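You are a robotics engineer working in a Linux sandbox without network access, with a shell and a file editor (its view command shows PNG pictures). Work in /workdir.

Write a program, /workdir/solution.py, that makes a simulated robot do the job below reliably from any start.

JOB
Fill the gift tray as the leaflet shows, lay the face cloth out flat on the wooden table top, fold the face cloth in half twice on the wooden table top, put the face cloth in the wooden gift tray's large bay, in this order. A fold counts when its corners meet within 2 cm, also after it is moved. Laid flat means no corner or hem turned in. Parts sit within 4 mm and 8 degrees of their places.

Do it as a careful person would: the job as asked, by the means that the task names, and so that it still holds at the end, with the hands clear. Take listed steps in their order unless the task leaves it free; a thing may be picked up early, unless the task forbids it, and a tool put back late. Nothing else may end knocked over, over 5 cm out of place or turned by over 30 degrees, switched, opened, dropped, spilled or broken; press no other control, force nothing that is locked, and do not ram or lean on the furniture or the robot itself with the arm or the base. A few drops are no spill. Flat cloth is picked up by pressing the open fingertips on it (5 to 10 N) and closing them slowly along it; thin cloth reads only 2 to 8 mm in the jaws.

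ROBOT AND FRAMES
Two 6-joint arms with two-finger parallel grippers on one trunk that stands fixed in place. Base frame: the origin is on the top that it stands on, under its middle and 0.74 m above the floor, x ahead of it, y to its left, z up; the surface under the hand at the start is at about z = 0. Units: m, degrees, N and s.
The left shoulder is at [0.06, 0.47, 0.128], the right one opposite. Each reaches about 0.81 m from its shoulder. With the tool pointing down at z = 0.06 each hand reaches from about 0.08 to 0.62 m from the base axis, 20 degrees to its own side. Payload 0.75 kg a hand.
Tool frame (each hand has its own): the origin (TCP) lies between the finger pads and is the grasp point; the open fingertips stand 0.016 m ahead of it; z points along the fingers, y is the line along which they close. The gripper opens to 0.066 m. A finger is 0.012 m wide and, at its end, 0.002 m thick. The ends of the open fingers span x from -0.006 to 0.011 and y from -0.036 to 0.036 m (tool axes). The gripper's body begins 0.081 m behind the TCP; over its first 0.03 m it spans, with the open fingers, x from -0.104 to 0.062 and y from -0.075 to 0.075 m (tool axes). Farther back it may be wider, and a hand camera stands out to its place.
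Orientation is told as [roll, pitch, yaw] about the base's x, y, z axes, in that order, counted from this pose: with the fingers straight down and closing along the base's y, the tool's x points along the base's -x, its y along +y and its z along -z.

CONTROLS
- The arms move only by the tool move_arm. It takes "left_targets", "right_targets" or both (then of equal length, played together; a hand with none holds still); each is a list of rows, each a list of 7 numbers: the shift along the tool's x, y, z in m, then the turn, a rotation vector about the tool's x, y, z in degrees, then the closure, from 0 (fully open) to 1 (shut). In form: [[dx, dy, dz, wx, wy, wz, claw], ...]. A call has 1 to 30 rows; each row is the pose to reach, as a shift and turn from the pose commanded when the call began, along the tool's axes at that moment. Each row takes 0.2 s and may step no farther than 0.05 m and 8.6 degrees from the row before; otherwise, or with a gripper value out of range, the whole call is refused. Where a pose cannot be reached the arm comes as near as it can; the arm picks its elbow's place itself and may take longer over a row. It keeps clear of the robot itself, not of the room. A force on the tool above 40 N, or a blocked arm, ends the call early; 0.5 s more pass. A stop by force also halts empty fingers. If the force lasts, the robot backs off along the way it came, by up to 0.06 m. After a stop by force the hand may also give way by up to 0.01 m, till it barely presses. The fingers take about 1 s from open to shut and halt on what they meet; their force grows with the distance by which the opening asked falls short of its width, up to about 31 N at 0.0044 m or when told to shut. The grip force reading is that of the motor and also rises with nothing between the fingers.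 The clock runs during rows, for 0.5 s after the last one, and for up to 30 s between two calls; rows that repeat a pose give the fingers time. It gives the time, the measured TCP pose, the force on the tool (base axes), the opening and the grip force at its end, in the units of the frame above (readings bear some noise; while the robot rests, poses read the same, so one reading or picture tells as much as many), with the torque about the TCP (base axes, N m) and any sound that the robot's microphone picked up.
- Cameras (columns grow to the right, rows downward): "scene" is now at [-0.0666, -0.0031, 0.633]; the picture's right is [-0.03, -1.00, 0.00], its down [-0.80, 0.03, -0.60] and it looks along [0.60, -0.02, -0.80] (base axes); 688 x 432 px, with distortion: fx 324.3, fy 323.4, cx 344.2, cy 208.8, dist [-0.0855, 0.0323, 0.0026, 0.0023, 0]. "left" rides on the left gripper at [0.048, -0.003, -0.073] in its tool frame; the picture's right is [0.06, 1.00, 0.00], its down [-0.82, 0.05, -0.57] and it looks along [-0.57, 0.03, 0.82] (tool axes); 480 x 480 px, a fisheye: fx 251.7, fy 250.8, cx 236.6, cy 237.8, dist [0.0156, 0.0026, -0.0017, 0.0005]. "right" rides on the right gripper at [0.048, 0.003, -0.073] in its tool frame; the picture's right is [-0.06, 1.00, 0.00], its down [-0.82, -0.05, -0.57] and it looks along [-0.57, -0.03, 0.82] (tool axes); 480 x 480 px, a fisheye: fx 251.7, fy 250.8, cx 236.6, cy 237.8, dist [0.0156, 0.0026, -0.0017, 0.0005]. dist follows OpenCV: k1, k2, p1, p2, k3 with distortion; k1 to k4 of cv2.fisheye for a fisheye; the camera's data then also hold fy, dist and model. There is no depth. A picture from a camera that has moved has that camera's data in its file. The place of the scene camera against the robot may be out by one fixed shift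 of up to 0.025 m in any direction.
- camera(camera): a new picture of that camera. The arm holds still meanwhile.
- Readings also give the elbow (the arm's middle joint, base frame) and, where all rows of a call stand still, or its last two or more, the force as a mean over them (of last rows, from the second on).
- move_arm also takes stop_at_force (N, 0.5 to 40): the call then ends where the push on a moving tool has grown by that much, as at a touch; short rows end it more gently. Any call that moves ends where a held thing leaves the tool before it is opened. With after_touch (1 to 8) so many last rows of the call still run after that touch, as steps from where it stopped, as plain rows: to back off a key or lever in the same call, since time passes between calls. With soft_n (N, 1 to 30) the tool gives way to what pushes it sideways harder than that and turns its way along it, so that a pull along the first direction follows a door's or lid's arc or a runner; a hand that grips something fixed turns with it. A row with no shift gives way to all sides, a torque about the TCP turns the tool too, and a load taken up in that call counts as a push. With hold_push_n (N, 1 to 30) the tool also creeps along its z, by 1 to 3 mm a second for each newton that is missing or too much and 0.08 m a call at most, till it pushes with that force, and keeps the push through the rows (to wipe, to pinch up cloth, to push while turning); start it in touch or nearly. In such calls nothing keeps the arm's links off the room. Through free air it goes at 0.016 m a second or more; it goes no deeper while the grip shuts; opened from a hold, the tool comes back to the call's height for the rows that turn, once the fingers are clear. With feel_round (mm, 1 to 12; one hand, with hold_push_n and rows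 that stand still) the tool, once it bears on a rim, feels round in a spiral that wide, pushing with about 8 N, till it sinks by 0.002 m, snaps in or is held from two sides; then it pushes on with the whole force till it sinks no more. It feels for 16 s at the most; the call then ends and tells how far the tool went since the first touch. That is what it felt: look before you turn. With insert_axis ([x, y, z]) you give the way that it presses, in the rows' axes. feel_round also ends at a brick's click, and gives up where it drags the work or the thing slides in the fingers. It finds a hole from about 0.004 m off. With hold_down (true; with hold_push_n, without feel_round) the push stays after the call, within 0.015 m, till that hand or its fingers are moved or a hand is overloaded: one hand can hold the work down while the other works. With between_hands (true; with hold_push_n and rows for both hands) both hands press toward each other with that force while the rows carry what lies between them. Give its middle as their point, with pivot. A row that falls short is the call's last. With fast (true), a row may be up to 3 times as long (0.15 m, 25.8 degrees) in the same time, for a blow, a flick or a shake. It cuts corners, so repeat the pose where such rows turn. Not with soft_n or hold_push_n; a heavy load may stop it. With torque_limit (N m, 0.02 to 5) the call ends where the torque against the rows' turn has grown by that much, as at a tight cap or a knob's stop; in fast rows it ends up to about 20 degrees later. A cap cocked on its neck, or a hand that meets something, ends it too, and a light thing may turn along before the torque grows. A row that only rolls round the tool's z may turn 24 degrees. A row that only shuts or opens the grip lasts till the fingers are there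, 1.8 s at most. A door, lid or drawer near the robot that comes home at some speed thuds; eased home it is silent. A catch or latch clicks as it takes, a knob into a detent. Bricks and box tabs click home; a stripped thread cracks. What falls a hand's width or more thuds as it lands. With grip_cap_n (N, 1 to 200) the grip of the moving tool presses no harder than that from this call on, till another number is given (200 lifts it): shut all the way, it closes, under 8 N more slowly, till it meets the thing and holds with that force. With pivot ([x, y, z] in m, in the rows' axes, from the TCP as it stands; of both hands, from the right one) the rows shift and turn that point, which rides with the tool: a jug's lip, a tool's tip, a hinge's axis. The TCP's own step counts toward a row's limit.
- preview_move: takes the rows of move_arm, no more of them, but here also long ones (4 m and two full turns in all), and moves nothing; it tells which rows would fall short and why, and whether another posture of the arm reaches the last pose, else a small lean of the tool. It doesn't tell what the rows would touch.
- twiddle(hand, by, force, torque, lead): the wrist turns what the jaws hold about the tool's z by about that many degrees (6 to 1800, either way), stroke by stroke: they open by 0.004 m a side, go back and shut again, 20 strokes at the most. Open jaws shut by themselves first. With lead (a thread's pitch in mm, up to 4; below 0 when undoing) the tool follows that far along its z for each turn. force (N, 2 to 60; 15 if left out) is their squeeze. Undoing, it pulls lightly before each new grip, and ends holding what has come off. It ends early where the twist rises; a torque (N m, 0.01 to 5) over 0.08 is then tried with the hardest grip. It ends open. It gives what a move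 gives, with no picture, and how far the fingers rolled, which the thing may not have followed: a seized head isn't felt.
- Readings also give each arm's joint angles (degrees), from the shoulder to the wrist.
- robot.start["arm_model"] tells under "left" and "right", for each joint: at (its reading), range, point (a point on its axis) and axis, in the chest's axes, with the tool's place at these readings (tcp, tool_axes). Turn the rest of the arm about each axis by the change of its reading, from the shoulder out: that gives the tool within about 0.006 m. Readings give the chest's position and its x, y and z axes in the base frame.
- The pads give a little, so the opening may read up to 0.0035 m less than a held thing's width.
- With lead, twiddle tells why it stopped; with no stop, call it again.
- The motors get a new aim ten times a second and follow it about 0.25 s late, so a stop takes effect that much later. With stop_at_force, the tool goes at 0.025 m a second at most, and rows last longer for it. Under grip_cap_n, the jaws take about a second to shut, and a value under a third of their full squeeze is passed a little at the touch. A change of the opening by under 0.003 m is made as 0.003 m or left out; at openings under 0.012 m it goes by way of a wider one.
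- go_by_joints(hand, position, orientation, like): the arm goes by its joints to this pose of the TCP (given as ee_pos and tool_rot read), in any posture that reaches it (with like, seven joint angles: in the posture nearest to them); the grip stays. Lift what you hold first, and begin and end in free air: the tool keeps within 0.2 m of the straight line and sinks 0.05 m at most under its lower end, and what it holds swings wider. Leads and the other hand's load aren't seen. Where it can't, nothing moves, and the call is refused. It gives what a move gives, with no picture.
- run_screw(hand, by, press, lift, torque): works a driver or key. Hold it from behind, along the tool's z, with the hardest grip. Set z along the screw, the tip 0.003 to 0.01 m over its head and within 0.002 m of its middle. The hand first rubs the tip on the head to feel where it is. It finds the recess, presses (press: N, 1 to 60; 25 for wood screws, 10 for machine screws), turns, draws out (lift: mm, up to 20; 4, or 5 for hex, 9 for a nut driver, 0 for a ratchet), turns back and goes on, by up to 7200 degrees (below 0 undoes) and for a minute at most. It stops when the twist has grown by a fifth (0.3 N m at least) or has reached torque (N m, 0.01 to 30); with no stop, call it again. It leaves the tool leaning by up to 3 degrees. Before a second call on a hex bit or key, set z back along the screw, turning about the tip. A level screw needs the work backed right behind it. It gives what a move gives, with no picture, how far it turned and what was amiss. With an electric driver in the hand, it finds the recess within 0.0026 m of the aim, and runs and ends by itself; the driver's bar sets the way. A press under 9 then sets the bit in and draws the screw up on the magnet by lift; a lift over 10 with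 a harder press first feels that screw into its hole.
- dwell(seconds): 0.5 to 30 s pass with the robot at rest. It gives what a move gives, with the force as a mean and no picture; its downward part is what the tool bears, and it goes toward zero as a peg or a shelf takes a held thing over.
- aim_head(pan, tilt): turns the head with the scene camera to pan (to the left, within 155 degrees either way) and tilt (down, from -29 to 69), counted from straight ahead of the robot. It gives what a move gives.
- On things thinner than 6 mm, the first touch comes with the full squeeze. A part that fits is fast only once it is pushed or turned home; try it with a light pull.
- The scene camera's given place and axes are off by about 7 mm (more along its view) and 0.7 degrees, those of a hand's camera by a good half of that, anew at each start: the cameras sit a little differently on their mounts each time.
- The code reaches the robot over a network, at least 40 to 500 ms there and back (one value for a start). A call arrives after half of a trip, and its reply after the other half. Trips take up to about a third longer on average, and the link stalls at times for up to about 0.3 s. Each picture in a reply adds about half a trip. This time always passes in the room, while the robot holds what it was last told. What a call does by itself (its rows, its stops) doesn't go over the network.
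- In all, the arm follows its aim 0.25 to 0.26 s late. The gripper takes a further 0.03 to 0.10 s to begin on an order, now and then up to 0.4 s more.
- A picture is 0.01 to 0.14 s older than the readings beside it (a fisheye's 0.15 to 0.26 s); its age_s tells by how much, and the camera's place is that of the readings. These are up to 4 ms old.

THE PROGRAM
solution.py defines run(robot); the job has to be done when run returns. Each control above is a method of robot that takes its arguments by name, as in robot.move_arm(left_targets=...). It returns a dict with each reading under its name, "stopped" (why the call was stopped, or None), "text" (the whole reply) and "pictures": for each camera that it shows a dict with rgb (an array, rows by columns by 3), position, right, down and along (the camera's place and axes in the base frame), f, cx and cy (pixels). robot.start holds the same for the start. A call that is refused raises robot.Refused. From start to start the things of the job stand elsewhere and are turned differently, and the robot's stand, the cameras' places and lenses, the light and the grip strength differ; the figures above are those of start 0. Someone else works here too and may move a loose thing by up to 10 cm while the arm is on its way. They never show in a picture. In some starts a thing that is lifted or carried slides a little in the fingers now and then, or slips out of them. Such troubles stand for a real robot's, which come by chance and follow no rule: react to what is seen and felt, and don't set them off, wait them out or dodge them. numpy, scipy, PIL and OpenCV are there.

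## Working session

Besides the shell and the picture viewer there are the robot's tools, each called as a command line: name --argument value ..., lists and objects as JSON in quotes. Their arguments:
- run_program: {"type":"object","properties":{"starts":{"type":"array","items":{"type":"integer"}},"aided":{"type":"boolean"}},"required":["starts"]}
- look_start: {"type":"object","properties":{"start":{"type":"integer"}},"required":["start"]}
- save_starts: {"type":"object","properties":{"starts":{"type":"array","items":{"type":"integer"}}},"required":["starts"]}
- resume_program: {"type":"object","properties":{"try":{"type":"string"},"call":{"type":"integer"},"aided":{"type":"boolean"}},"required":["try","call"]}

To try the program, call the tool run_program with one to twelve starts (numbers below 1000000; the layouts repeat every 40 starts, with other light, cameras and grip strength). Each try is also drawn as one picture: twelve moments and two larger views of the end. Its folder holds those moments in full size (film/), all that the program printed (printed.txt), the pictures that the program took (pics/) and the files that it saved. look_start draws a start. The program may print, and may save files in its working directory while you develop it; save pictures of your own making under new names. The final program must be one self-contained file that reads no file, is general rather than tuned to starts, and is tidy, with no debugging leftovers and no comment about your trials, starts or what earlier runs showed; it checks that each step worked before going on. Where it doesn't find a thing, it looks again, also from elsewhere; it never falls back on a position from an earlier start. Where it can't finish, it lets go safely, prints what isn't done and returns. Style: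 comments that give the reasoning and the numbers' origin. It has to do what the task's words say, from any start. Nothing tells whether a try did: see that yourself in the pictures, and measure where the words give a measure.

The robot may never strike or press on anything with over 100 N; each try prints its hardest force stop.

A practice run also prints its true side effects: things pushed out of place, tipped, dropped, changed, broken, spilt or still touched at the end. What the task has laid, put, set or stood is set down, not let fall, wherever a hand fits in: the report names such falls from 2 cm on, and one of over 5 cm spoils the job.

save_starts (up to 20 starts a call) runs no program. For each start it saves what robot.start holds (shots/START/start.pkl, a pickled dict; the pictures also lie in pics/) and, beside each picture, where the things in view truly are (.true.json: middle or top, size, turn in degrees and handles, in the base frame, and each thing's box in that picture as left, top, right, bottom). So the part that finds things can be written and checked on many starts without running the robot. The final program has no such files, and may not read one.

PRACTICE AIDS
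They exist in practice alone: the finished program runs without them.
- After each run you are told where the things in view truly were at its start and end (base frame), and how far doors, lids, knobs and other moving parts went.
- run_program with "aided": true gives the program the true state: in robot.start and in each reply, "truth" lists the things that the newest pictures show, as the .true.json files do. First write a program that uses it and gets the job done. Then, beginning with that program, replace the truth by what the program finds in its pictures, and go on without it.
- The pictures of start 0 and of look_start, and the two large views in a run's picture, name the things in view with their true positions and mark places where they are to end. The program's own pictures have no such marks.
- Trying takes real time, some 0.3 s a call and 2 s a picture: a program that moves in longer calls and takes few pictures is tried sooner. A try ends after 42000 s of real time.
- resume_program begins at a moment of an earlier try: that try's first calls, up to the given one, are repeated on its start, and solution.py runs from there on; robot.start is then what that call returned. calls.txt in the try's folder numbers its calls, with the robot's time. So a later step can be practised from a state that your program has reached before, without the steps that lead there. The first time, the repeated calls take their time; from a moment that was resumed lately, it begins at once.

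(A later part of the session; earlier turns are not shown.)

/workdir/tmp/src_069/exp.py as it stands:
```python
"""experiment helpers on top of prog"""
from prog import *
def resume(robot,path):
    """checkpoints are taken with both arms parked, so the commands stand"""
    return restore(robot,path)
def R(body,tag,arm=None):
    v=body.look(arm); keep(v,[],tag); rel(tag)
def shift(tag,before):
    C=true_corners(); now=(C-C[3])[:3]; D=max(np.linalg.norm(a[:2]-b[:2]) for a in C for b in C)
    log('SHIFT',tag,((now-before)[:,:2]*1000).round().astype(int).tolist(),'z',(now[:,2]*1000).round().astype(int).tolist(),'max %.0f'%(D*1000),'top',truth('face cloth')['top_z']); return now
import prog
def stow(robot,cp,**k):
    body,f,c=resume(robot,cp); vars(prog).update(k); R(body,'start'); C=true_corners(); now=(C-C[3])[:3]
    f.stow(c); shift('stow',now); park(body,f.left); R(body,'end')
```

```bash
cd /workdir; cat src/h_cloth.py
```

```text
from g_outline import *
# ----------------------------------------------------------------------------
# The cloth: spread, folded toward the robot, folded from right to left, laid in the bay.
# ----------------------------------------------------------------------------
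LOOSE, FLAT, HALVED, QUARTERED, STOWED, FINISHED = range(6)
WORK_Y = -0.06              # middle line of the spread cloth: both hands reach all that they must from there
STAGE = vec(0.26, 0.04)     # where a corner is dragged to, within reach of both hands
PINCH_PUSH, PINCH_FORCE = 7, 14     # the full squeeze would leave lasting tucks; under 12 N the jaws stall
HEM_FORCE, HEM_OPENING = 10, 0.04
CORNER_OPENING = 0.048       # a narrower span of this stiff cloth doesn't buckle
HOVER = 0.07                # the fingertips' height for a look from the hand
# Round the second fold the outer layer's way is longer by pi times the layers' spacing, some 22 mm.
# Shifting the first fold's upper layer by half of that shares it out between the two ends.
STAGGER = 0.008
HEM_ALONG = 0.016           # a hem is gripped this far from its corners
RELEASE = 0.035             # the stack is let go this far beyond the bay's middle: the outer finger just has room
ASIDE = 0.022               # it is gripped this far from its middle toward its open side, which would sag most
# Hanging free, the stack's layers fan out and curl, and they tuck under when it lands.  So it is towed, its
# tail always borne by the table or the tray.  How far the fingertips are short of the spot of release, and their
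# height, which clears the soap by 0.03 m:
TOW = (0.24, 0.085), (0.15, 0.09), (0.09, 0.072), (0.04, 0.045), (0.008, 0.026), (0, 0.018)
TRAILING = (0, 0.1, 0.2, 0.35), (0, 0.45, 0.78, 1)      # way gone, and the share of a turn that a 0.11 m tail follows


def holds_cloth(arm):
    return 0.002 < arm.width < 0.025        # one pinched layer reads 4 to 6 mm, two read 8 to 13


def can_take(arm, corner):
    return all(arm.reaches(tips_at(corner.inside(0.035), z, down(heading(corner.inward)))) for z in (0, 0.10))


class Folder:
    def __init__(self, body, filler):
        self.body, self.filler = body, filler
        self.left, self.right = body.arms
        self.sides = {self.left: 1, self.right: -1}
        self.stage, self.sweeps = LOOSE, 0
        self.outline = None     # as the head saw it last

    # ---- seeing ----

    def overview(self, layers=1):
        park(self.body, *self.body.arms)
        self.outline = Outline(self.body.look(), 0, layers * LAYER)
        note_cloth('over', self.outline.view, self.outline)  #dbg
        return self.outline

    def close_up(self, arm, around, layers=1):
        """The outline as the hand itself sees it, so that its own errors drop out of its moves."""
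        outline = Outline(self.body.look(arm), 0, layers * LAYER, around, 0.12)
        note_cloth(arm.side, outline.view, outline)  #dbg
        # Head and hand agree to some 15 mm; beyond that someone has moved the cloth.
        if not holds_cloth(arm): log('  agree %.1f' % (1000 * outline.distance_from(self.outline)))  #dbg
        if not holds_cloth(arm) and outline.distance_from(self.outline) > 0.022:
            raise Trouble('the face cloth is not where it was')
        return outline

    def corner_from(self, arm, xy):
        corner = self.close_up(arm, xy).corner_near(xy)
        log('corner', arm.side, mm(corner.xy), 'from guess', mm(corner.xy - xy), '%.0f %.1f' % (corner.angle, 1000 * corner.rough))  #dbg
        return corner

    # ---- gripping ----

    def hover(self, spots, opening):
        """Brings the fingertips over their spots, {arm: (xy, tool axes)}."""
        self.body.move({arm: [(tips_at(xy, z, R), opening) for z in (0.10, HOVER)] for arm, (xy, R) in spots.items()})

    def press(self, spots, height, push):
        """Presses the fingertips on their spots, where the cloth is that high.  Gives where they came down."""
        def lower(*heights, **options):
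            self.body.move({arm: [(tips_at(xy, z, R), None) for z in heights] for arm, (xy, R) in spots.items()},
                           **options)

        lower(0.05, height + 0.014)
        self.body.settle(list(spots), 0.002, 4)
        lower(height - 0.002, step=0.006, touching=True)
        self.body.grip(spots, None, 5, hold_push_n=push)
        for arm, (xy, _) in spots.items(): log('landed', arm.side, mm(tips_of(arm.pose) - at(xy, 0)), STATE['reply'][arm.side + '_force'])  #dbg
        return {arm: tips_of(arm.pose)[:2] for arm in spots}

    def pinch(self, arms, force=PINCH_FORCE, thickest=0.011):
        """Shuts the pressed fingers slowly and lifts what they have got off the table.  Gives how thick it was."""
        stopped = self.body.grip(arms, 0, 5, hold_push_n=PINCH_PUSH, grip_cap_n=force)
        # The buckling cloth can pass for a slip, or stall the jaws.
        if stopped or any(arm.width > thickest for arm in arms):
            log('NOTE regrip', stopped, mm([arm.width for arm in arms]))  #dbg
            self.body.grip(arms, 0, 2, hold_push_n=PINCH_PUSH, grip_cap_n=force + 4)
        for arm in arms: log('pinched', arm.side, 'w %.4f' % arm.width, mm(tips_of(arm.pose)), STATE['reply'][arm.side + '_finger_force'])  #dbg
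        thickness = max(arm.width for arm in arms)
        self.body.lift(arms, 0.012)
        return thickness

    def carry(self, paths, step=0.025, touching=False):
        """Moves the hands that hold the cloth through their poses, {arm: [pose, ...]}."""
        goals = {arm: [(T, None) for T in path] for arm, path in paths.items()}
        if not all(map(holds_cloth, paths)) or self.body.move(goals, step, touching=touching):
            raise Trouble('the face cloth was not held')

    def take_hem(self, ends, across, lean):
        """Both hands pinch the hem between two corners, {arm: xy}; the cloth lies toward `across` of it.

        The outer finger comes down just beside the hem.  The inner one doesn't slip on the cloth, so
        the jaws gather what lies up to its spot.  Gives the corners as the hands saw them.
        """
        def spots():
            along = unit(ends[self.left] - ends[self.right])
            inward = left_of(along) * np.sign(left_of(along) @ across)
            return {arm: (ends[arm] - side * HEM_ALONG * along + 0.014 * inward,
                          down(heading(-side * along), lean, heading(-side * along)))
                    for arm, side in self.sides.items()}

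        self.hover(spots(), HEM_OPENING)
        ends = {arm: self.corner_from(arm, xy).xy for arm, xy in ends.items()}
        self.press(spots(), LAYER, PINCH_PUSH)
        self.pinch(list(ends), force=HEM_FORCE)
        return ends

    # ---- spreading ----

    def set_down(self, ends, opening, shift=(0, 0)):
        """Lays what is pinched on the table, {arm: xy}, and undoes the pinch in touch, which irons
        its crease out.  The hands may shift meanwhile, so that a hem's inner finger stays at rest."""
        poses = {arm: tips_at(xy, 0.003, arm.aim[:3, :3]) for arm, xy in ends.items()}
        self.carry({arm: [T] for arm, T in poses.items()}, 0.008, touching=True)
        self.body.move({arm: [(pose(at(shift, 0)) @ T, opening)] for arm, T in poses.items()}, rows=6, touching=True)
        self.body.lift(ends, 0.04)

    def drag(self, corner):
        """Draws the cloth by a corner to where both hands reach it.  The pinch goes across the
        diagonal, since that also throws small flaps open."""
        arm, yaw = self.right, heading(corner.inward)
        self.hover({arm: (corner.inside(0.038), down(yaw))}, CORNER_OPENING)
        corner = self.corner_from(arm, corner.xy)
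        start = self.press({arm: (corner.inside(0.038), down(yaw))}, LAYER, PINCH_PUSH)[arm]
        self.pinch([arm])
        self.carry({arm: [tips_at(xy, z, down(yaw)) for xy, z in ((start, 0.03), (STAGE, 0.03), (STAGE, 0.016))]})
        self.set_down({arm: STAGE}, CORNER_OPENING)

    def spread(self, first, second):
        """Lifts the cloth by the hem between two corners till it hangs, and lays it down toward the robot."""
        apart = 12      # the hands lean apart, or their bodies would touch on a slack hem
        half = SIDE / 2 - HEM_ALONG - 0.006     # a little slack, lest they pull it out of each other's grip
        self.take_hem({self.left: first.xy, self.right: second.xy}, first.inward + second.inward, apart)

        def both(*way):     # x, z and lean of the fingertips; the lean lets the arms reach high enough
            return {arm: [tips_at((x, WORK_Y + side * half), z,
                                  down(-90 * side, lean, -45 * side) if lean else down(-90 * side, apart, -90 * side))
                          for x, z, lean in way] for arm, side in self.sides.items()}

        self.carry(both((0.27, 0.06, 0), (0.40, 0.315, 40), (0.49, 0.315, 45)))
        self.carry(both((0.48, 0.275, 45), (0.40, 0.24, 40)))
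        self.carry(both((0.255, 0.07, 20), (0.185, 0.016, 0)))
        self.set_down({arm: (0.175, WORK_Y + side * half) for arm, side in self.sides.items()},
                      HEM_OPENING, (-HEM_OPENING / 2, 0))

    def flatten(self):
        """One step toward a flat cloth.  True if it lies flat already."""
        outline = self.overview()
        edges = sorted(outline.free_edges(), key=lambda e: -unit(e[1].xy - e[0].xy) @ (0, -1))
        log('flatten', len(outline.corners), len(edges), '%.4f' % outline.area, mm([np.linalg.norm(a.xy - b.xy) for a, b in edges]))  #dbg
        lengths = [np.linalg.norm(a.xy - b.xy) for a, b in edges]
        if len(edges) == 4 and min(lengths) > 0.93 * max(lengths):     # a tucked corner shortens an edge by more
            return True
        edges = [(a, b) for a, b in edges if (b.xy - a.xy)[1] < -0.1
                 and can_take(self.left, a) and can_take(self.right, b)]
        corners = [c for c in outline.corners if can_take(self.right, c) and c.inward @ (STAGE - c.xy) < 0.08]
        if edges:
            self.spread(*edges[0])
        elif corners:
            self.drag(min(corners, key=lambda c: c.inward @ (STAGE - c.xy)))
        return False

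    def bring(self, corners, goal, ahead, layers):
        """Slides the cloth under the pressed fingertips, till its middle is at the goal and it faces ahead."""
        middle, skew = corners.mean(0), heading(corners[0] + corners[3] - corners[1] - corners[2]) - 90
        arm = self.right if self.right.reaches(tips_at(middle, 0.10, down(0))) else self.left
        self.hover({arm: (middle, down(skew))}, FULL_OPENING)
        self.press({arm: (middle, down(skew))}, layers * LAYER, 4)
        self.body.go(arm, tips_at(goal, tips_of(arm.aim)[2], down(heading(ahead))), step=0.015, touching=True)
        self.body.lift([arm], 0.05)

    # ---- folding ----

    def swing(self, starts, ends, stations):
        """Carries the held edge over an arc; stations are (share of the way, the fingertips' height)."""
        self.carry({arm: [tips_at(starts[arm] + u * (ends[arm] - starts[arm]), z, arm.aim[:3, :3]) for u, z in stations]
                    for arm in starts})

    def unroll(self, arms, onward, opening, stroke):
        """Opens the jaws on a finished fold.  The inner finger keeps its place, lest it drag the layers;
        then it rises a little and strokes onward, which tips the gathered hem the right way."""
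        self.body.move({arm: [(pose(at(onward * (opening - arm.width) / 2, 0)) @ arm.aim, opening)] for arm in arms},
                       rows=6, touching=True)
        way = (0, 0.012), (stroke, 0.014), (stroke, 0.06)
        self.body.move({arm: [(pose(at(onward * d, z)) @ arm.aim, None) for d, z in way] for arm in arms}, 0.012)

    def fold_first(self, corners):
        """Both hands bring the far edge onto the near one."""
        back = unit(corners[0] - corners[3])
        far = self.take_hem({self.left: corners[3], self.right: corners[2]}, back, 0)
        near = {arm: xy + (SIDE - 0.016) * back for arm, xy in far.items()}     # the pinch draws the cloth along

        def ends():     # the gathered hem unrolls to some 30 mm, and the stagger skews it a little
            along = unit(near[self.left] - near[self.right])
            return {arm: near[arm] + (STAGGER - side * (HEM_ALONG + 0.002)) * along
                    - (0.029 - 0.0015 * side) * left_of(along) for arm, side in self.sides.items()}

        starts = {arm: tips_of(arm.aim)[:2] for arm in far}
        self.swing(starts, ends(), ((0.05, 0.03), (0.25, 0.08), (0.5, 0.095), (0.7, 0.08)))
        for arm in far:
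            with contextlib.suppress(Trouble):      # if the corner is hidden now, the estimate has to do
                near[arm] = self.corner_from(arm, near[arm]).xy
        self.swing(starts, ends(), ((1, 0.028), (1, 0.012)))
        self.body.settle(self.body.arms, 0.0015, 3)
        for arm in near: log('fold1 w %.4f' % arm.width, 'end err', mm(tips_of(arm.pose) - at(ends()[arm], 0.012)))  #dbg
        self.unroll(self.body.arms, back, 0.046, 0)

    def fold_second(self, corners):
        """The right hand brings the middle of the right end, both layers, onto the left end."""
        arm, middle = self.right, 0.072
        along = unit(corners[0] - corners[1])
        ahead = -left_of(along)

        def end_seen(guess, outward):
            """The point of an end that lies `middle` ahead of the open edge."""
            outline = self.close_up(arm, guess - 0.02 * ahead, 2)
            inner = guess - 0.04 * outward - 0.04 * ahead
            inner += (middle - outline.extent(inner + 0.015 * outward, -ahead, 0.016)) * ahead
            log('  end', mm(inner + outline.extent(inner, outward, 0.015) * outward - guess))  #dbg
            return inner + outline.extent(inner, outward, 0.015) * outward

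        R = down(heading(ahead))
        self.hover({arm: (corners[1] + middle * ahead + 0.022 * along, R)}, CORNER_OPENING)
        right_end = end_seen(corners[1] + middle * ahead, -along)
        left_end = right_end + corners[0] - corners[1] - 0.018 * along      # the pinch draws the cloth along
        landed = self.press({arm: (right_end + 0.022 * along, R)}, 2 * LAYER, PINCH_PUSH)[arm]
        # From the end to the inner finger, and 11 mm by which the layers creep on when they are let go.
        held = landed - right_end + (arm.width / 2 + 0.011) * along
        held -= 2 * (held @ along) * along      # mirrored by the fold
        # A pinch that closes no further than 11 mm has a ridge in it that slips out, and holds that much less.
        held += np.interp(self.pinch([arm]), (0.009, 0.011), (0, 0.007)) * along
        if arm.width < 0.0055:
            raise Trouble('the pinch has missed a layer')
        # Half way over, and a little toward the robot, the hand's camera has the left end in full view.
        self.swing({arm: landed}, {arm: left_end + held - 0.02 * ahead}, ((0.05, 0.03), (0.25, 0.08), (0.55, 0.09)))
        with contextlib.suppress(Trouble):
            left_end = end_seen(left_end, along)
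        self.swing({arm: landed}, {arm: left_end + held}, ((0.75, 0.072), (1, 0.038), (1, 0.02)))
        self.body.settle([arm], 0.0015, 3)
        log('fold2 held', mm(held), 'end err', mm(tips_of(arm.pose) - at(left_end + held, 0.02)))  #dbg
        self.unroll([arm], along, FULL_OPENING, 0.025)

    def needs_sweep(self, outline, corners):
        return self.sweeps < 3 and outline.is_rolled(corners)       # what three sweeps don't shift is a shadow

    def sweep(self, corners, floor=0.0):
        """Strokes a rolled-back hem to the left, just above the flat layers.  It stands in a bow, so
        the fingers pass on both sides of its middle."""
        along = unit(corners[0] - corners[1])
        ahead = -left_of(along)
        way = [tips_at(corners[0] + 0.068 * ahead - short * along, floor + z, down(heading(-along)))
               for short, z in ((0.11, 0.09), (0.11, 0.033), (0.005, 0.033), (0.005, 0.09))]
        self.body.go(self.left, *way[:2], opening=0.04, step=0.03)
        self.body.settle([self.left], 0.002, 3)
        self.body.go(self.left, *way[2:], step=0.012, touching=True)
        self.sweeps += 1

    # ---- into the tray ----

    def bay(self):
        """The middle of the large bay, and the way along the tray that leads to the left."""
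        tray = self.filler.tray
        return apply(tray, at(LARGE_BAY, 0))[:2], tray[:2, 0] * np.sign(tray[1, 0])

    def stow(self, corners):
        """The left hand pinches the far edge, where the layers hang together, and tows the stack into the bay."""
        arm = self.left

        def rolled(facing):     # so the outer finger is on the table when the inner one is on the stack
            return down(facing - 90, 14, facing + 180)

        def towing(xy, z):
            share = np.interp(np.linalg.norm(xy - start), *TRAILING)
            return tips_at(xy, z, rolled(heading(ahead) + share * (heading(onward) - heading(ahead))))

        self.filler.seek_tray(self.outline.view)
        ahead = unit(corners[2] + corners[3] - corners[0] - corners[1])
        middle = corners.mean(0) + ASIDE * left_of(ahead)
        self.hover({arm: (middle + 0.05 * ahead, down(heading(ahead) - 90))}, FULL_OPENING)
        start = middle + (self.close_up(arm, middle + 0.075 * ahead, 4).extent(middle, ahead, 0.04) - 0.026) * ahead
        self.press({arm: (start, rolled(heading(ahead)))}, 0.009, PINCH_PUSH)
        self.pinch([arm], thickest=0.023)
        self.filler.seek_tray(self.body.look())     # someone may have moved it meanwhile
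        bay, onward = self.bay()
        end = bay + RELEASE * onward + (ASIDE - 0.01) * left_of(onward)     # it drifts toward its open side
        # It sets off at 60 degrees; a sharper turn would push its open corner backward.
        way = [(start + gone * toward(heading(ahead) + 60), z) for gone, z in ((0.02, 0.035), (0.07, 0.06))]
        way += [(end - short * onward, z) for short, z in TOW]
        self.carry({arm: [towing(*station) for station in way]}, 0.016, touching=True)
        log('  bay', mm(bay), 'tips', mm(tips_of(arm.pose)), 'w %.4f' % arm.width)  #dbg
        self.body.go(arm, towing(end + 0.008 * onward, 0.02), opening=FULL_OPENING, rows=6, touching=True)
        self.body.go(arm, pose(UP * 0.06) @ arm.aim, step=0.012)

    def in_bay(self, points, margin):
        """Which of the points lie within the large bay, widened by the margin."""
        local = apply(np.linalg.inv(levelled(self.filler.tray)), np.insert(points, 2, 0, -1))[..., :2]
        return (np.abs(local - LARGE_BAY) < vec(*BAY_SIZE) / 2 + margin).all(-1)

    def tidy(self):
        """One step toward a cloth that lies smooth and wholly inside the bay.  True if it does already."""
        arm = self.left     # it looks from a little ahead of the bay's middle, so that its fingers hide nothing
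        bay, onward = self.bay()
        self.filler.travel(pose(at(bay + (0.008, 0), 0.22), down(0)), 0.12, opening=FULL_OPENING)
        outline = Outline(self.body.look(arm), FLOOR + 3 * LAYER, FLOOR + 4 * LAYER)
        self.filler.track_tray(outline.view)
        note_cloth('bay', outline.view, outline); rel('stowed'); checkpoint('stowed', self.body, self)  #dbg
        corners = outline.rectangle(SIDE / 2, SIDE / 2, 0.035)
        if corners is None:
            raise Trouble('the face cloth has come unfolded in the tray')
        if self.needs_sweep(outline, corners):
            log('NOTE sweep in bay')  #dbg
            self.sweep(corners, FLOOR)
        elif not self.in_bay(outline.points, 0.004).all():
            log('NOTE bring in bay')  #dbg
            self.bring(corners, bay, -left_of(onward), 5)
        else:
            return True
        return False

    # ---- the whole ----

    def advance(self):
        """Looks at the cloth and takes the next step that it needs.  True once it needs none."""
        # Each step, with the cloth's size and layers before it and where its middle should be.
        steps = {FLAT: (self.fold_first, (SIDE, SIDE), 1, (0.295, WORK_Y)),
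                 HALVED: (self.fold_second, (SIDE / 2, SIDE), 2, (0.23, WORK_Y)),
                 QUARTERED: (self.stow, (SIDE / 2, SIDE / 2), 4, (0.235, 0.0))}
        if self.stage not in steps:
            self.stage += self.flatten() if self.stage == LOOSE else self.tidy()
            return self.stage == FINISHED
        step, size, layers, place = steps[self.stage]
        outline = self.overview(layers)
        corners = outline.rectangle(*size, 0.025)
        rel('step%d' % (self.stage - 1)); checkpoint('step%d' % (self.stage - 1), self.body, self, corners)  #dbg
        if self.stage == QUARTERED and self.in_bay(outline.middle, 0):
            self.stage = STOWED
        elif corners is None:       # a fold that was cut short at its very end has still done its work
            folded = self.stage < QUARTERED and outline.rectangle(*steps[self.stage + 1][1], 0.015) is not None
            self.stage = self.stage + 1 if folded else LOOSE
        elif self.stage == QUARTERED and self.needs_sweep(outline, corners):
            log('NOTE sweep')  #dbg
            self.sweep(corners)
        elif np.linalg.norm(corners.mean(0) - place) > 0.03 or abs(heading(corners[0] - corners[1]) - 90) > 10:
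            log('NOTE bring', mm(corners.mean(0) - place))  #dbg
            self.bring(corners, place, toward(0), layers)
        else:
            step(corners)
            self.stage += 1
        return False

    def fold_and_stow(self):
        if not self.body.persist(self.advance, 24):     # without any trouble it takes seven steps
            raise Trouble('the face cloth is not ' + ('laid out flat', 'folded', 'folded twice', 'in the bay',
                                                     'lying neatly in the bay')[self.stage])
```

```bash
cd /workdir; cat src/exp.py; cat tmp/main_q.py; cat build.py; cat tmp/two.sh; diff -r src tmp/src_093 | head -150
```

```text
import prog
from prog import *
def stow(robot,cp,trace=False,**g):
    body,f,corners=restore(robot,cp+'/cp_step2.pkl'); prog.__dict__.update(g)
    for a in body.arms: a.unsure=False
    carry=f.carry
    def traced(paths,step=0.025,touching=False):
        for P in ([[T] for T in paths[f.left]] if trace and step<0.02 else [paths[f.left]]):
            carry({f.left:P},step,touching); body.look(); C=true_corners(); T=f.left.pose; t=tips_of(T)-frame_off(f.filler); M=turn(UP*heading(T[:2,1]))
            log('TR tips',mm(t),'c0..3',((C-t)@M*1000).round().astype(int).tolist())
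    f.carry=traced
    body.look(); C0=true_corners(); f.stow(corners); body.look(); rel('end'); C=true_corners(); sg=np.sign(f.left.pose[0,1])
    log('TR shift',(((C-C[3])*sg-(C0-C0[3]))[:3,:2]*1000).round().astype(int).tolist(),'middle',mm(np.array(truth('face cloth')['centre'])[:2]+frame_off(f.filler)[:2]-f.bay()[0]))
def sweep(robot,cp,**g):
    body,f,corners=restore(robot,cp+'/cp_step2.pkl'); prog.__dict__.update(g); f.sweeps=0
    for a in body.arms: a.unsure=False; a.update(robot.start); body.rejoin(a,REST[a.side])
    for _ in range(3):
        o=f.overview(4); rel('end'); c=o.rectangle(.15,.15,.025)
        if not o.is_rolled(c): break
        f.sweep(c)
def land(robot,way=None,sub=2,R_end=None):
    """from hanging at LANDING[0] in any run"""
    body,f,_=restore(robot,'091_start69/cp_step2.pkl'); arm=body.left
    for a in body.arms:
        a.zero_errors=np.zeros(6); a.shift=np.zeros(3); a.sag=np.zeros(6); a.update(robot.start); a.command=a.read; a.aim=a.pose; a.unsure=False
    arm.claw=1.0; ims=[]
    def see():
        v=body.look(); t=truth('wooden gift tray'); T=flat_pose(t['centre'],0,t['yaw'])@flat_pose((-0.144,-0.099),0,90); C=apply(np.linalg.inv(T),true_corners())
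        log('TR tips',(apply(np.linalg.inv(T),tips_of(arm.pose))*1000).round().astype(int).tolist(),'c0..3',(C*1000).round().astype(int).tolist(),truth('face cloth').get('foot_top_z'),truth('face cloth').get('lies_open'))
        u=v.project(apply(T,vec(.09,-.17,.06)),v.told); ims.append(np.clip(v.sample(u+np.stack(np.meshgrid(*[np.linspace(-95,95,340)]*2),-1))*1.2,0,255).astype(np.uint8)[:,:,::-1])
    see(); onward=toward(truth('wooden gift tray')['yaw']+90); t0=tips_of(arm.aim); R=arm.aim[:3,:3]; b0,l0,z0=0.155,0.09,0.20
    W=np.array(way or LANDING); P=lambda w:tips_at(t0[:2]-(w[0]-b0)*onward+(w[1]-l0)*left_of(onward),t0[2]+w[2]-z0,(turn(w[3:]) if len(w)>3 else np.eye(3))@R)
    for a,b in zip(W,W[1:]):
        n=sub if np.linalg.norm((b-a)[:2])>0.03 else 1
        for k in range(1,n+1): f.carry({arm:[P(a+(b-a)*k/n)]},0.016,True); see()
    body.go(arm,pose(at(0.008*onward,0.002))@arm.aim,opening=FULL_OPENING,rows=6,touching=True); body.go(arm,pose(UP*0.06)@arm.aim,step=0.012); see()
    while len(ims)%4: ims.append(np.zeros_like(ims[0]))
    cv2.imwrite('/workdir/tmp/m.png',np.vstack([np.hstack(ims[i:i+4]) for i in range(0,len(ims),4)])); cv2.imwrite('land.png',cv2.imread('/workdir/tmp/m.png'))
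W1=((0.155,0.09,0.20),(0.145,0.155,0.20),(0.145,0.155,0.12),(0.14,0.07,0.112))+LANDING[2:]
def Y(*w): return [(0.155,0.09,0.20,0,0,0)]+[(b,l,z,0,0,y) for b,l,z,y in w]
TAIL=((0.031,-0.01,0.05,0),(0.008,0,0.026,0),(0,0,0.018,0))
W2=Y((0.155,0.14,0.20,-25),(0.155,0.14,0.122,-25),(0.15,0.04,0.118,-25),(0.125,0.0,0.11,-18),(0.08,-0.025,0.09,0),*TAIL)
W3=Y((0.155,0.145,0.20,-22),(0.155,0.145,0.122,-22),(0.15,0.055,0.116,-22),(0.12,0.015,0.103,-10),(0.075,-0.018,0.08,0),(0.031,-0.01,0.047,0),*TAIL[1:])
W4=Y((0.16,0.125,0.20,0),(0.16,0.125,0.125,0),(0.155,0.06,0.118,0),(0.125,0.005,0.11,0),(0.08,-0.028,0.09,0),*TAIL)
def RS(*w): return Y(*[(0.049+l,0.023-b,z,90) for b,l,z in w])
W5=RS((0.30,0,0.20),(0.30,0,0.125),(0.22,0,0.105),(0.15,0,0.095),(0.09,0,0.075),(0.04,0,0.045),(0.008,0,0.026),(0,0,0.018))

def tow(robot,cp,**g):
    body,f,corners=restore(robot,cp+'/cp_step2.pkl'); prog.__dict__.update(g); arm=body.left; ims=[]
    for a in body.arms: a.unsure=False
    def see():
        v=body.look(); t=truth('wooden gift tray'); T=flat_pose(t['centre'],0,t['yaw'])@flat_pose((-0.144,-0.099),0,90); C=true_corners(); M=turn(UP*heading(arm.pose[:2,1])) if ims else np.eye(3)
        log('TR tips',(apply(np.linalg.inv(T),tips_of(arm.pose)-frame_off(f.filler))*1000).round().astype(int).tolist(),'c3',(apply(np.linalg.inv(T),C[3])*1000).round().astype(int).tolist(),'c0..2',((C-C[3])[:3]@M*1000).round().astype(int).tolist(),truth('face cloth').get('lies_open'),'w %.4f'%arm.width)
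        u=v.project(vec(*truth('face cloth')['centre'])); ims.append(np.clip(v.sample(u+np.stack(np.meshgrid(*[np.linspace(-75,75,340)]*2),-1))*1.2,0,255).astype(np.uint8)[:,:,::-1])
    carry=f.carry
    def traced(paths,step=0.025,touching=False):
        for T in paths[arm]: carry({arm:[T]},step,touching); see()
    f.carry=traced; see(); f.stow(corners); see(); rel('end'); final_parts(); log('TR middle',mm(np.array(truth('face cloth')['centre'])[:2]+frame_off(f.filler)[:2]-f.bay()[0]))
    while len(ims)%4: ims.append(np.zeros_like(ims[0]))
    cv2.imwrite('land.png',np.vstack([np.hstack(ims[i:i+4]) for i in range(0,len(ims),4)]))
def run(robot):
    import importlib, exp
    L=open('/workdir/tmp/queue.txt').read().strip().split('\n'); open('/workdir/tmp/queue.txt','w').write('\n'.join(L[1:])+'\n')
    log('EXP',L[0])
    try: eval(L[0],vars(exp),{'robot':robot})
    except (Trouble,robot.Refused) as t: log('GAVE UP',t)
"""python3 build.py dev [main.py] | final : joins src/[a-z]_*.py into solution.py"""
import sys,glob,re
mode=sys.argv[1]; out=[]
files=sorted(glob.glob('/workdir/src/[a-z]_*.py'))
for f in files:
    lines=[l for l in open(f).read().split('\n') if not re.match(r'from [a-z]_\w+ import \*',l)]
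    if mode=='final': lines=[l for l in lines if not l.rstrip().endswith('#dbg')]
    out.append('\n'.join(lines).strip('\n'))
if mode=='dev':
    out.append(open('/workdir/src/dbgtools.py').read())
    open('/workdir/src/prog.py','w').write('\n\n\n'.join(out)+'\n')
    main=open(sys.argv[2]).read() if len(sys.argv)>2 else 'import prog\ndef run(robot):\n    prog.run(Spy(robot))\n'
    open('/workdir/solution.py','w').write("import sys; sys.path.insert(0,'/workdir/src'); sys.dont_write_bytecode=True\nfrom prog import *\n"+main)
else: open('/workdir/solution.py','w').write('\n\n\n'.join(out)+'\n')
cd /workdir; R=$(ls -d runs/[0-9]* | tail -${1:-2}); for r in $R; do grep -h "TR\|EXP" $r/log.txt | cut -c11-; done; python3 - $R <<'E'
import cv2,sys,numpy as np
def row(i): 
    t=[i[y:y+340,x:x+340] for y in range(0,len(i),340) for x in range(0,1360,340)]; t=[x for x in t if x.any()]; return np.hstack([cv2.resize(t[k],(240,240)) for k in (2,3,4,5,6,-1)])
cv2.imwrite('tmp/m.png',np.vstack([row(cv2.imread(r+'/land.png')) for r in sys.argv[1:]]))
E
diff -r src/exp.py tmp/src_093/exp.py
47,60d46
< 
< def tow(robot,cp,**g):
<     body,f,corners=restore(robot,cp+'/cp_step2.pkl'); prog.__dict__.update(g); arm=body.left; ims=[]
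<     for a in body.arms: a.unsure=False
<     def see():
<         v=body.look(); t=truth('wooden gift tray'); T=flat_pose(t['centre'],0,t['yaw'])@flat_pose((-0.144,-0.099),0,90); C=true_corners(); M=turn(UP*heading(arm.pose[:2,1])) if ims else np.eye(3)
<         log('TR tips',(apply(np.linalg.inv(T),tips_of(arm.pose)-frame_off(f.filler))*1000).round().astype(int).tolist(),'c3',(apply(np.linalg.inv(T),C[3])*1000).round().astype(int).tolist(),'c0..2',((C-C[3])[:3]@M*1000).round().astype(int).tolist(),truth('face cloth').get('lies_open'),'w %.4f'%arm.width)
<         u=v.project(vec(*truth('face cloth')['centre'])); ims.append(np.clip(v.sample(u+np.stack(np.meshgrid(*[np.linspace(-75,75,340)]*2),-1))*1.2,0,255).astype(np.uint8)[:,:,::-1])
<     carry=f.carry
<     def traced(paths,step=0.025,touching=False):
<         for T in paths[arm]: carry({arm:[T]},step,touching); see()
<     f.carry=traced; see(); f.stow(corners); see(); rel('end'); final_parts(); log('TR middle',mm(np.array(truth('face cloth')['centre'])[:2]+frame_off(f.filler)[:2]-f.bay()[0]))
<     while len(ims)%4: ims.append(np.zeros_like(ims[0]))
<     cv2.imwrite('land.png',np.vstack([np.hstack(ims[i:i+4]) for i in range(0,len(ims),4)]))
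diff -r src/h_cloth.py tmp/src_093/h_cloth.py
16c16
< RELEASE = 0.035             # the stack is let go this far beyond the bay's middle: the outer finger just has room
---
> RELEASE = 0.037             # the stack is let go this far beyond the bay's middle: the outer finger just has room
18,22c18,22
< # Hanging free, the stack's layers fan out and curl, and they tuck under when it lands.  So it is towed, its
< # tail always borne by the table or the tray.  How far the fingertips are short of the spot of release, and their
< # height, which clears the soap by 0.03 m:
< TOW = (0.24, 0.085), (0.15, 0.09), (0.09, 0.072), (0.04, 0.045), (0.008, 0.026), (0, 0.018)
< TRAILING = (0, 0.1, 0.2, 0.35), (0, 0.45, 0.78, 1)      # way gone, and the share of a turn that a 0.11 m tail follows
---
> # The way there: the fingertips' distance back from that spot and to its left, and their height.  The stack hangs
> # 0.11 m, and its lowest layer fans out onward and would tuck under.  So it comes in low over the tray's near left
> # corner, whose two walls comb that layer back and outward, and is then dragged onto the floor.
> LANDING = ((0.155, 0.09, 0.20), (0.155, 0.09, 0.124), (0.125, 0.01, 0.11), (0.08, -0.025, 0.09),
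>            (0.031, -0.01, 0.05), (0.008, 0, 0.026), (0, 0, 0.018))
273c273
<         """The middle of the large bay, and the way along the tray that leads to the left."""
---
>         """The middle of the large bay, and the way across it that leads ahead."""
275c275
<         return apply(tray, at(LARGE_BAY, 0))[:2], tray[:2, 0] * np.sign(tray[1, 0])
---
>         return apply(tray, at(LARGE_BAY, 0))[:2], tray[:2, 1] * np.sign(tray[0, 1])
278c278
<         """The left hand pinches the far edge, where the layers hang together, and tows the stack into the bay."""
---
>         """The left hand pinches the far edge, where the layers hang together, and lays the stack in the bay."""
281,282c281,285
<         def rolled(facing):     # so the outer finger is on the table when the inner one is on the stack
<             return down(facing - 90, 14, facing + 180)
---
>         def way(xy, ahead, *stations):
>             """Poses by how far back of xy and how high the fingertips are.  The hand is rolled, so that
>             the outer finger is on the table when the inner one is on the stack."""
>             R = down(heading(ahead) - 90, 14, heading(-ahead))
>             return [tips_at(xy - back * ahead + left * left_of(ahead), z, R) for back, left, z in stations]
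284,288d286
<         def towing(xy, z):
<             share = np.interp(np.linalg.norm(xy - start), *TRAILING)
<             return tips_at(xy, z, rolled(heading(ahead) + share * (heading(onward) - heading(ahead))))
< 
<         self.filler.seek_tray(self.outline.view)
293c291
<         self.press({arm: (start, rolled(heading(ahead)))}, 0.009, PINCH_PUSH)
---
>         self.press({arm: (start, way(start, ahead, (0, 0, 0))[0][:3, :3])}, 0.009, PINCH_PUSH)
295,301c293,301
<         self.filler.seek_tray(self.body.look())     # someone may have moved it meanwhile
<         bay, onward = self.bay()
<         end = bay + RELEASE * onward + (ASIDE - 0.01) * left_of(onward)     # it drifts toward its open side
<         # It sets off at 60 degrees; a sharper turn would push its open corner backward.
<         way = [(start + gone * toward(heading(ahead) + 60), z) for gone, z in ((0.02, 0.035), (0.07, 0.06))]
<         way += [(end - short * onward, z) for short, z in TOW]
<         self.carry({arm: [towing(*station) for station in way]}, 0.016, touching=True)
---
>         self.carry({arm: way(start, ahead, (0.01, 0, 0.05), (0.06, 0, 0.11), (0.10, 0, 0.20))})
>         for _ in range(2):      # the second look shows whether the tray has been moved meanwhile
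>             self.filler.seek_tray(self.body.look())
>             bay, onward = self.bay()
>             end = bay + RELEASE * onward + (ASIDE - 0.01) * left_of(onward)     # it drifts toward its open side
>             self.carry({arm: way(end, onward, LANDING[0])})
>         rel('hang')  #dbg
>         self.carry({arm: way(end, onward, *LANDING[1:4])}, 0.016)
>         self.carry({arm: way(end, onward, *LANDING[4:])}, 0.016, touching=True)
303c303
<         self.body.go(arm, towing(end + 0.008 * onward, 0.02), opening=FULL_OPENING, rows=6, touching=True)
---
>         self.body.go(arm, *way(end, onward, (-0.008, 0, 0.02)), opening=FULL_OPENING, rows=6, touching=True)
327c327
<             self.bring(corners, bay, -left_of(onward), 5)
---
>             self.bring(corners, bay, onward, 5)
diff -r src/prog.py tmp/src_093/prog.py
1690c1690
< RELEASE = 0.035             # the stack is let go this far beyond the bay's middle: the outer finger just has room
---
> RELEASE = 0.037             # the stack is let go this far beyond the bay's middle: the outer finger just has room
1692,1696c1692,1696
< # Hanging free, the stack's layers fan out and curl, and they tuck under when it lands.  So it is towed, its
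< # tail always borne by the table or the tray.  How far the fingertips are short of the spot of release, and their
< # height, which clears the soap by 0.03 m:
< TOW = (0.24, 0.085), (0.15, 0.09), (0.09, 0.072), (0.04, 0.045), (0.008, 0.026), (0, 0.018)
< TRAILING = (0, 0.1, 0.2, 0.35), (0, 0.45, 0.78, 1)      # way gone, and the share of a turn that a 0.11 m tail follows
---
> # The way there: the fingertips' distance back from that spot and to its left, and their height.  The stack hangs
> # 0.11 m, and its lowest layer fans out onward and would tuck under.  So it comes in low over the tray's near left
> # corner, whose two walls comb that layer back and outward, and is then dragged onto the floor.
> LANDING = ((0.155, 0.09, 0.20), (0.155, 0.09, 0.124), (0.125, 0.01, 0.11), (0.08, -0.025, 0.09),
>            (0.031, -0.01, 0.05), (0.008, 0, 0.026), (0, 0, 0.018))
1947c1947
<         """The middle of the large bay, and the way along the tray that leads to the left."""
---
>         """The middle of the large bay, and the way across it that leads ahead."""
1949c1949
<         return apply(tray, at(LARGE_BAY, 0))[:2], tray[:2, 0] * np.sign(tray[1, 0])
---
>         return apply(tray, at(LARGE_BAY, 0))[:2], tray[:2, 1] * np.sign(tray[0, 1])
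1952c1952
<         """The left hand pinches the far edge, where the layers hang together, and tows the stack into the bay."""
---
>         """The left hand pinches the far edge, where the layers hang together, and lays the stack in the bay."""
1955,1956c1955,1959
<         def rolled(facing):     # so the outer finger is on the table when the inner one is on the stack
<             return down(facing - 90, 14, facing + 180)
---
>         def way(xy, ahead, *stations):
>             """Poses by how far back of xy and how high the fingertips are.  The hand is rolled, so that
>             the outer finger is on the table when the inner one is on the stack."""
>             R = down(heading(ahead) - 90, 14, heading(-ahead))
>             return [tips_at(xy - back * ahead + left * left_of(ahead), z, R) for back, left, z in stations]
1958,1962d1960
<         def towing(xy, z):
<             share = np.interp(np.linalg.norm(xy - start), *TRAILING)
<             return tips_at(xy, z, rolled(heading(ahead) + share * (heading(onward) - heading(ahead))))
< 
<         self.filler.seek_tray(self.outline.view)
1967c1965
<         self.press({arm: (start, rolled(heading(ahead)))}, 0.009, PINCH_PUSH)
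---
>         self.press({arm: (start, way(start, ahead, (0, 0, 0))[0][:3, :3])}, 0.009, PINCH_PUSH)
1969,1975c1967,1975
<         self.filler.seek_tray(self.body.look())     # someone may have moved it meanwhile
<         bay, onward = self.bay()
<         end = bay + RELEASE * onward + (ASIDE - 0.01) * left_of(onward)     # it drifts toward its open side
<         # It sets off at 60 degrees; a sharper turn would push its open corner backward.
<         way = [(start + gone * toward(heading(ahead) + 60), z) for gone, z in ((0.02, 0.035), (0.07, 0.06))]
<         way += [(end - short * onward, z) for short, z in TOW]
<         self.carry({arm: [towing(*station) for station in way]}, 0.016, touching=True)
---
>         self.carry({arm: way(start, ahead, (0.01, 0, 0.05), (0.06, 0, 0.11), (0.10, 0, 0.20))})
>         for _ in range(2):      # the second look shows whether the tray has been moved meanwhile
>             self.filler.seek_tray(self.body.look())
```

```bash
cd /workdir; sed -i '/^W1=/d' src/exp.py; python3 build.py dev tmp/main_q.py; printf 'tow(robot,"091_start69")\n' > tmp/queue.txt; cd src; python3 -c "import exp"; cd ..
```

```text
(no output)
```

resume_program --try "091_start69" --call 275 --aided true

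```text
start 69: the program ran to its end; ended at 449 s after 32 calls; force stops 0; side effects: none; picture: runs/105_start69/film.png
truly, at the start (base frame, m): wooden gift tray middle [0.316, 0.44, 0.018], turned -90.0 degrees; slatted soap dish middle [0.486, 0.535, 0.024], turned -90.0 degrees; blossom bath soap middle [0.486, 0.445, 0.021], turned -90.0 degrees; hand balm tin middle [0.49, 0.328, 0.025], turned -98.0 degrees; face cloth middle [0.423, -0.361, 0.007], its own corners [[0.422, -0.413, 0.008], [0.603, -0.468, 0.024], [0.334, -0.355, 0.008], [0.272, -0.229, 0.003]], 62% lying open; wooden table top top [0.346, 0.12, 0.0], turned -90.0 degrees; wooden gift tray's large bay top [0.316, 0.487, 0.006], turned -90.0 degrees; gift board middle [0.486, 0.45, 0.004], turned -90.0 degrees; bath gift leaflet middle [0.636, 0.55, 0.133], turned -90.0 degrees
truly, at the end (base frame, m): wooden gift tray middle [0.319, 0.441, 0.018], turned -90.0 degrees; slatted soap dish middle [0.355, 0.342, 0.022], turned -90.0 degrees; blossom bath soap middle [0.355, 0.342, 0.045], turned -90.0 degrees; hand balm tin middle [0.263, 0.34, 0.023], turned -96.0 degrees; face cloth middle [0.317, 0.492, 0.019], its own corners [[0.237, 0.436, 0.032], [0.228, 0.444, 0.021], [0.228, 0.44, 0.016], [0.24, 0.434, 0.009]], 27% lying open; wooden table top top [0.346, 0.12, 0.0], turned -90.0 degrees; wooden gift tray's large bay top [0.319, 0.488, 0.006], turned -90.0 degrees; gift board middle [0.486, 0.45, 0.004], turned -90.0 degrees; microwave door middle [0.346, -0.804, 0.311], turned to 0.0 degrees (shut 0.0, open 100.0); bath gift leaflet middle [0.636, 0.55, 0.133], turned -90.0 degrees
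truly, parts that move: microwave door turns from 0 (shut) to 100 (open) degrees: 0 at the start, 0 to 0 on the way, 0 at the end
```

```bash
cd /workdir; sh tmp/two.sh 1; cp runs/105_start69/land.png tmp/m.png; grep -h "REL\|PARTS\|parts" runs/105_start69/log.txt runs/091_start69/log.txt | tail -12
```

```text
EXP tow(robot,"091_start69")
TR tips [88, 19, 225] c3 [-51, -519, 3] c0..2 [[5, 8, 21], [6, 12, 11], [-1, 9, 8]] 0.26 w 0.0455
TR tips [82, -547, 36] c3 [-8, -503, 3] c0..2 [[0, 8, 21], [5, 11, 10], [-1, 8, 6]] 0.22 w 0.0122
TR tips [105, -504, 60] c3 [17, -483, 3] c0..2 [[-2, 8, 19], [5, 11, 10], [0, 9, 5]] 0.21 w 0.0122
TR tips [88, -302, 91] c3 [22, -327, 3] c0..2 [[-2, 7, 15], [4, 11, 10], [0, 9, 4]] 0.17 w 0.0119
TR tips [87, -213, 96] c3 [17, -278, 38] c0..2 [[13, 11, 23], [17, 13, 13], [7, 11, 10]] 0.22 w 0.0119
TR tips [91, -153, 77] c3 [17, -210, 25] c0..2 [[15, 10, 16], [20, 11, 4], [12, 10, 4]] 0.21 w 0.0119
TR tips [88, -101, 48] c3 [22, -179, 9] c0..2 [[0, 4, 22], [10, 12, 12], [6, 12, 7]] 0.22 w 0.0119
TR tips [88, -71, 29] c3 [21, -154, 9] c0..2 [[1, 4, 23], [10, 12, 12], [6, 12, 7]] 0.23 w 0.0119
TR tips [90, -63, 23] c3 [21, -149, 9] c0..2 [[3, 3, 23], [11, 12, 12], [6, 11, 7]] 0.23 w 0.0122
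TR tips [87, -53, 84] c3 [20, -151, 9] c0..2 [[2, 3, 23], [10, 12, 12], [6, 12, 7]] 0.27 w 0.0657
TR middle [-1.8 4.0]
307 448.4 REL end [[-3, 2, 23], [-12, 10, 12], [-12, 6, 7]] [240.0 434.0 9.0] max 16 top 0.046 0.27
307 448.4 PARTS  dish [-1 -0.3 22] y0 t0 soap [-1 -0.3 45] y0 t0 tin [1 -0 23] y-6 t0
226 331.9 REL step0 [[-1, -297, 0], [295, -301, 0], [297, -1, 0]] [150.0 92.0 3.0] max 421 top 0.009 1.0
253 371.8 REL step1 [[3, -298, 0], [4, -284, 12], [3, 9, 18]] [161.0 89.0 3.0] max 307 top 0.023 0.51
275 406.7 REL step2 [[5, 8, 21], [6, 12, 11], [-1, 9, 8]] [169.0 66.0 3.0] max 13 top 0.039 0.26
291 436.5 REL hang [[-43, 25, 36], [-30, 24, 28], [-6, 14, 11]] [221.0 636.0 89.0] max 50 top 0.254 0.13
298 451.7 REL stowed [[4, 5, 21], [13, 11, 10], [6, 8, 6]] [256.0 565.0 9.0] max 17 top 0.046 0.24
305 460.0 REL end [[4, 5, 21], [13, 11, 10], [6, 8, 6]] [256.0 565.0 9.0] max 17 top 0.046 0.24
305 460.0 PARTS  dish [-1 -0.3 22] y0 t0 soap [-1 -0.3 45] y0 t0 tin [1 -0 23] y-6 t0
```

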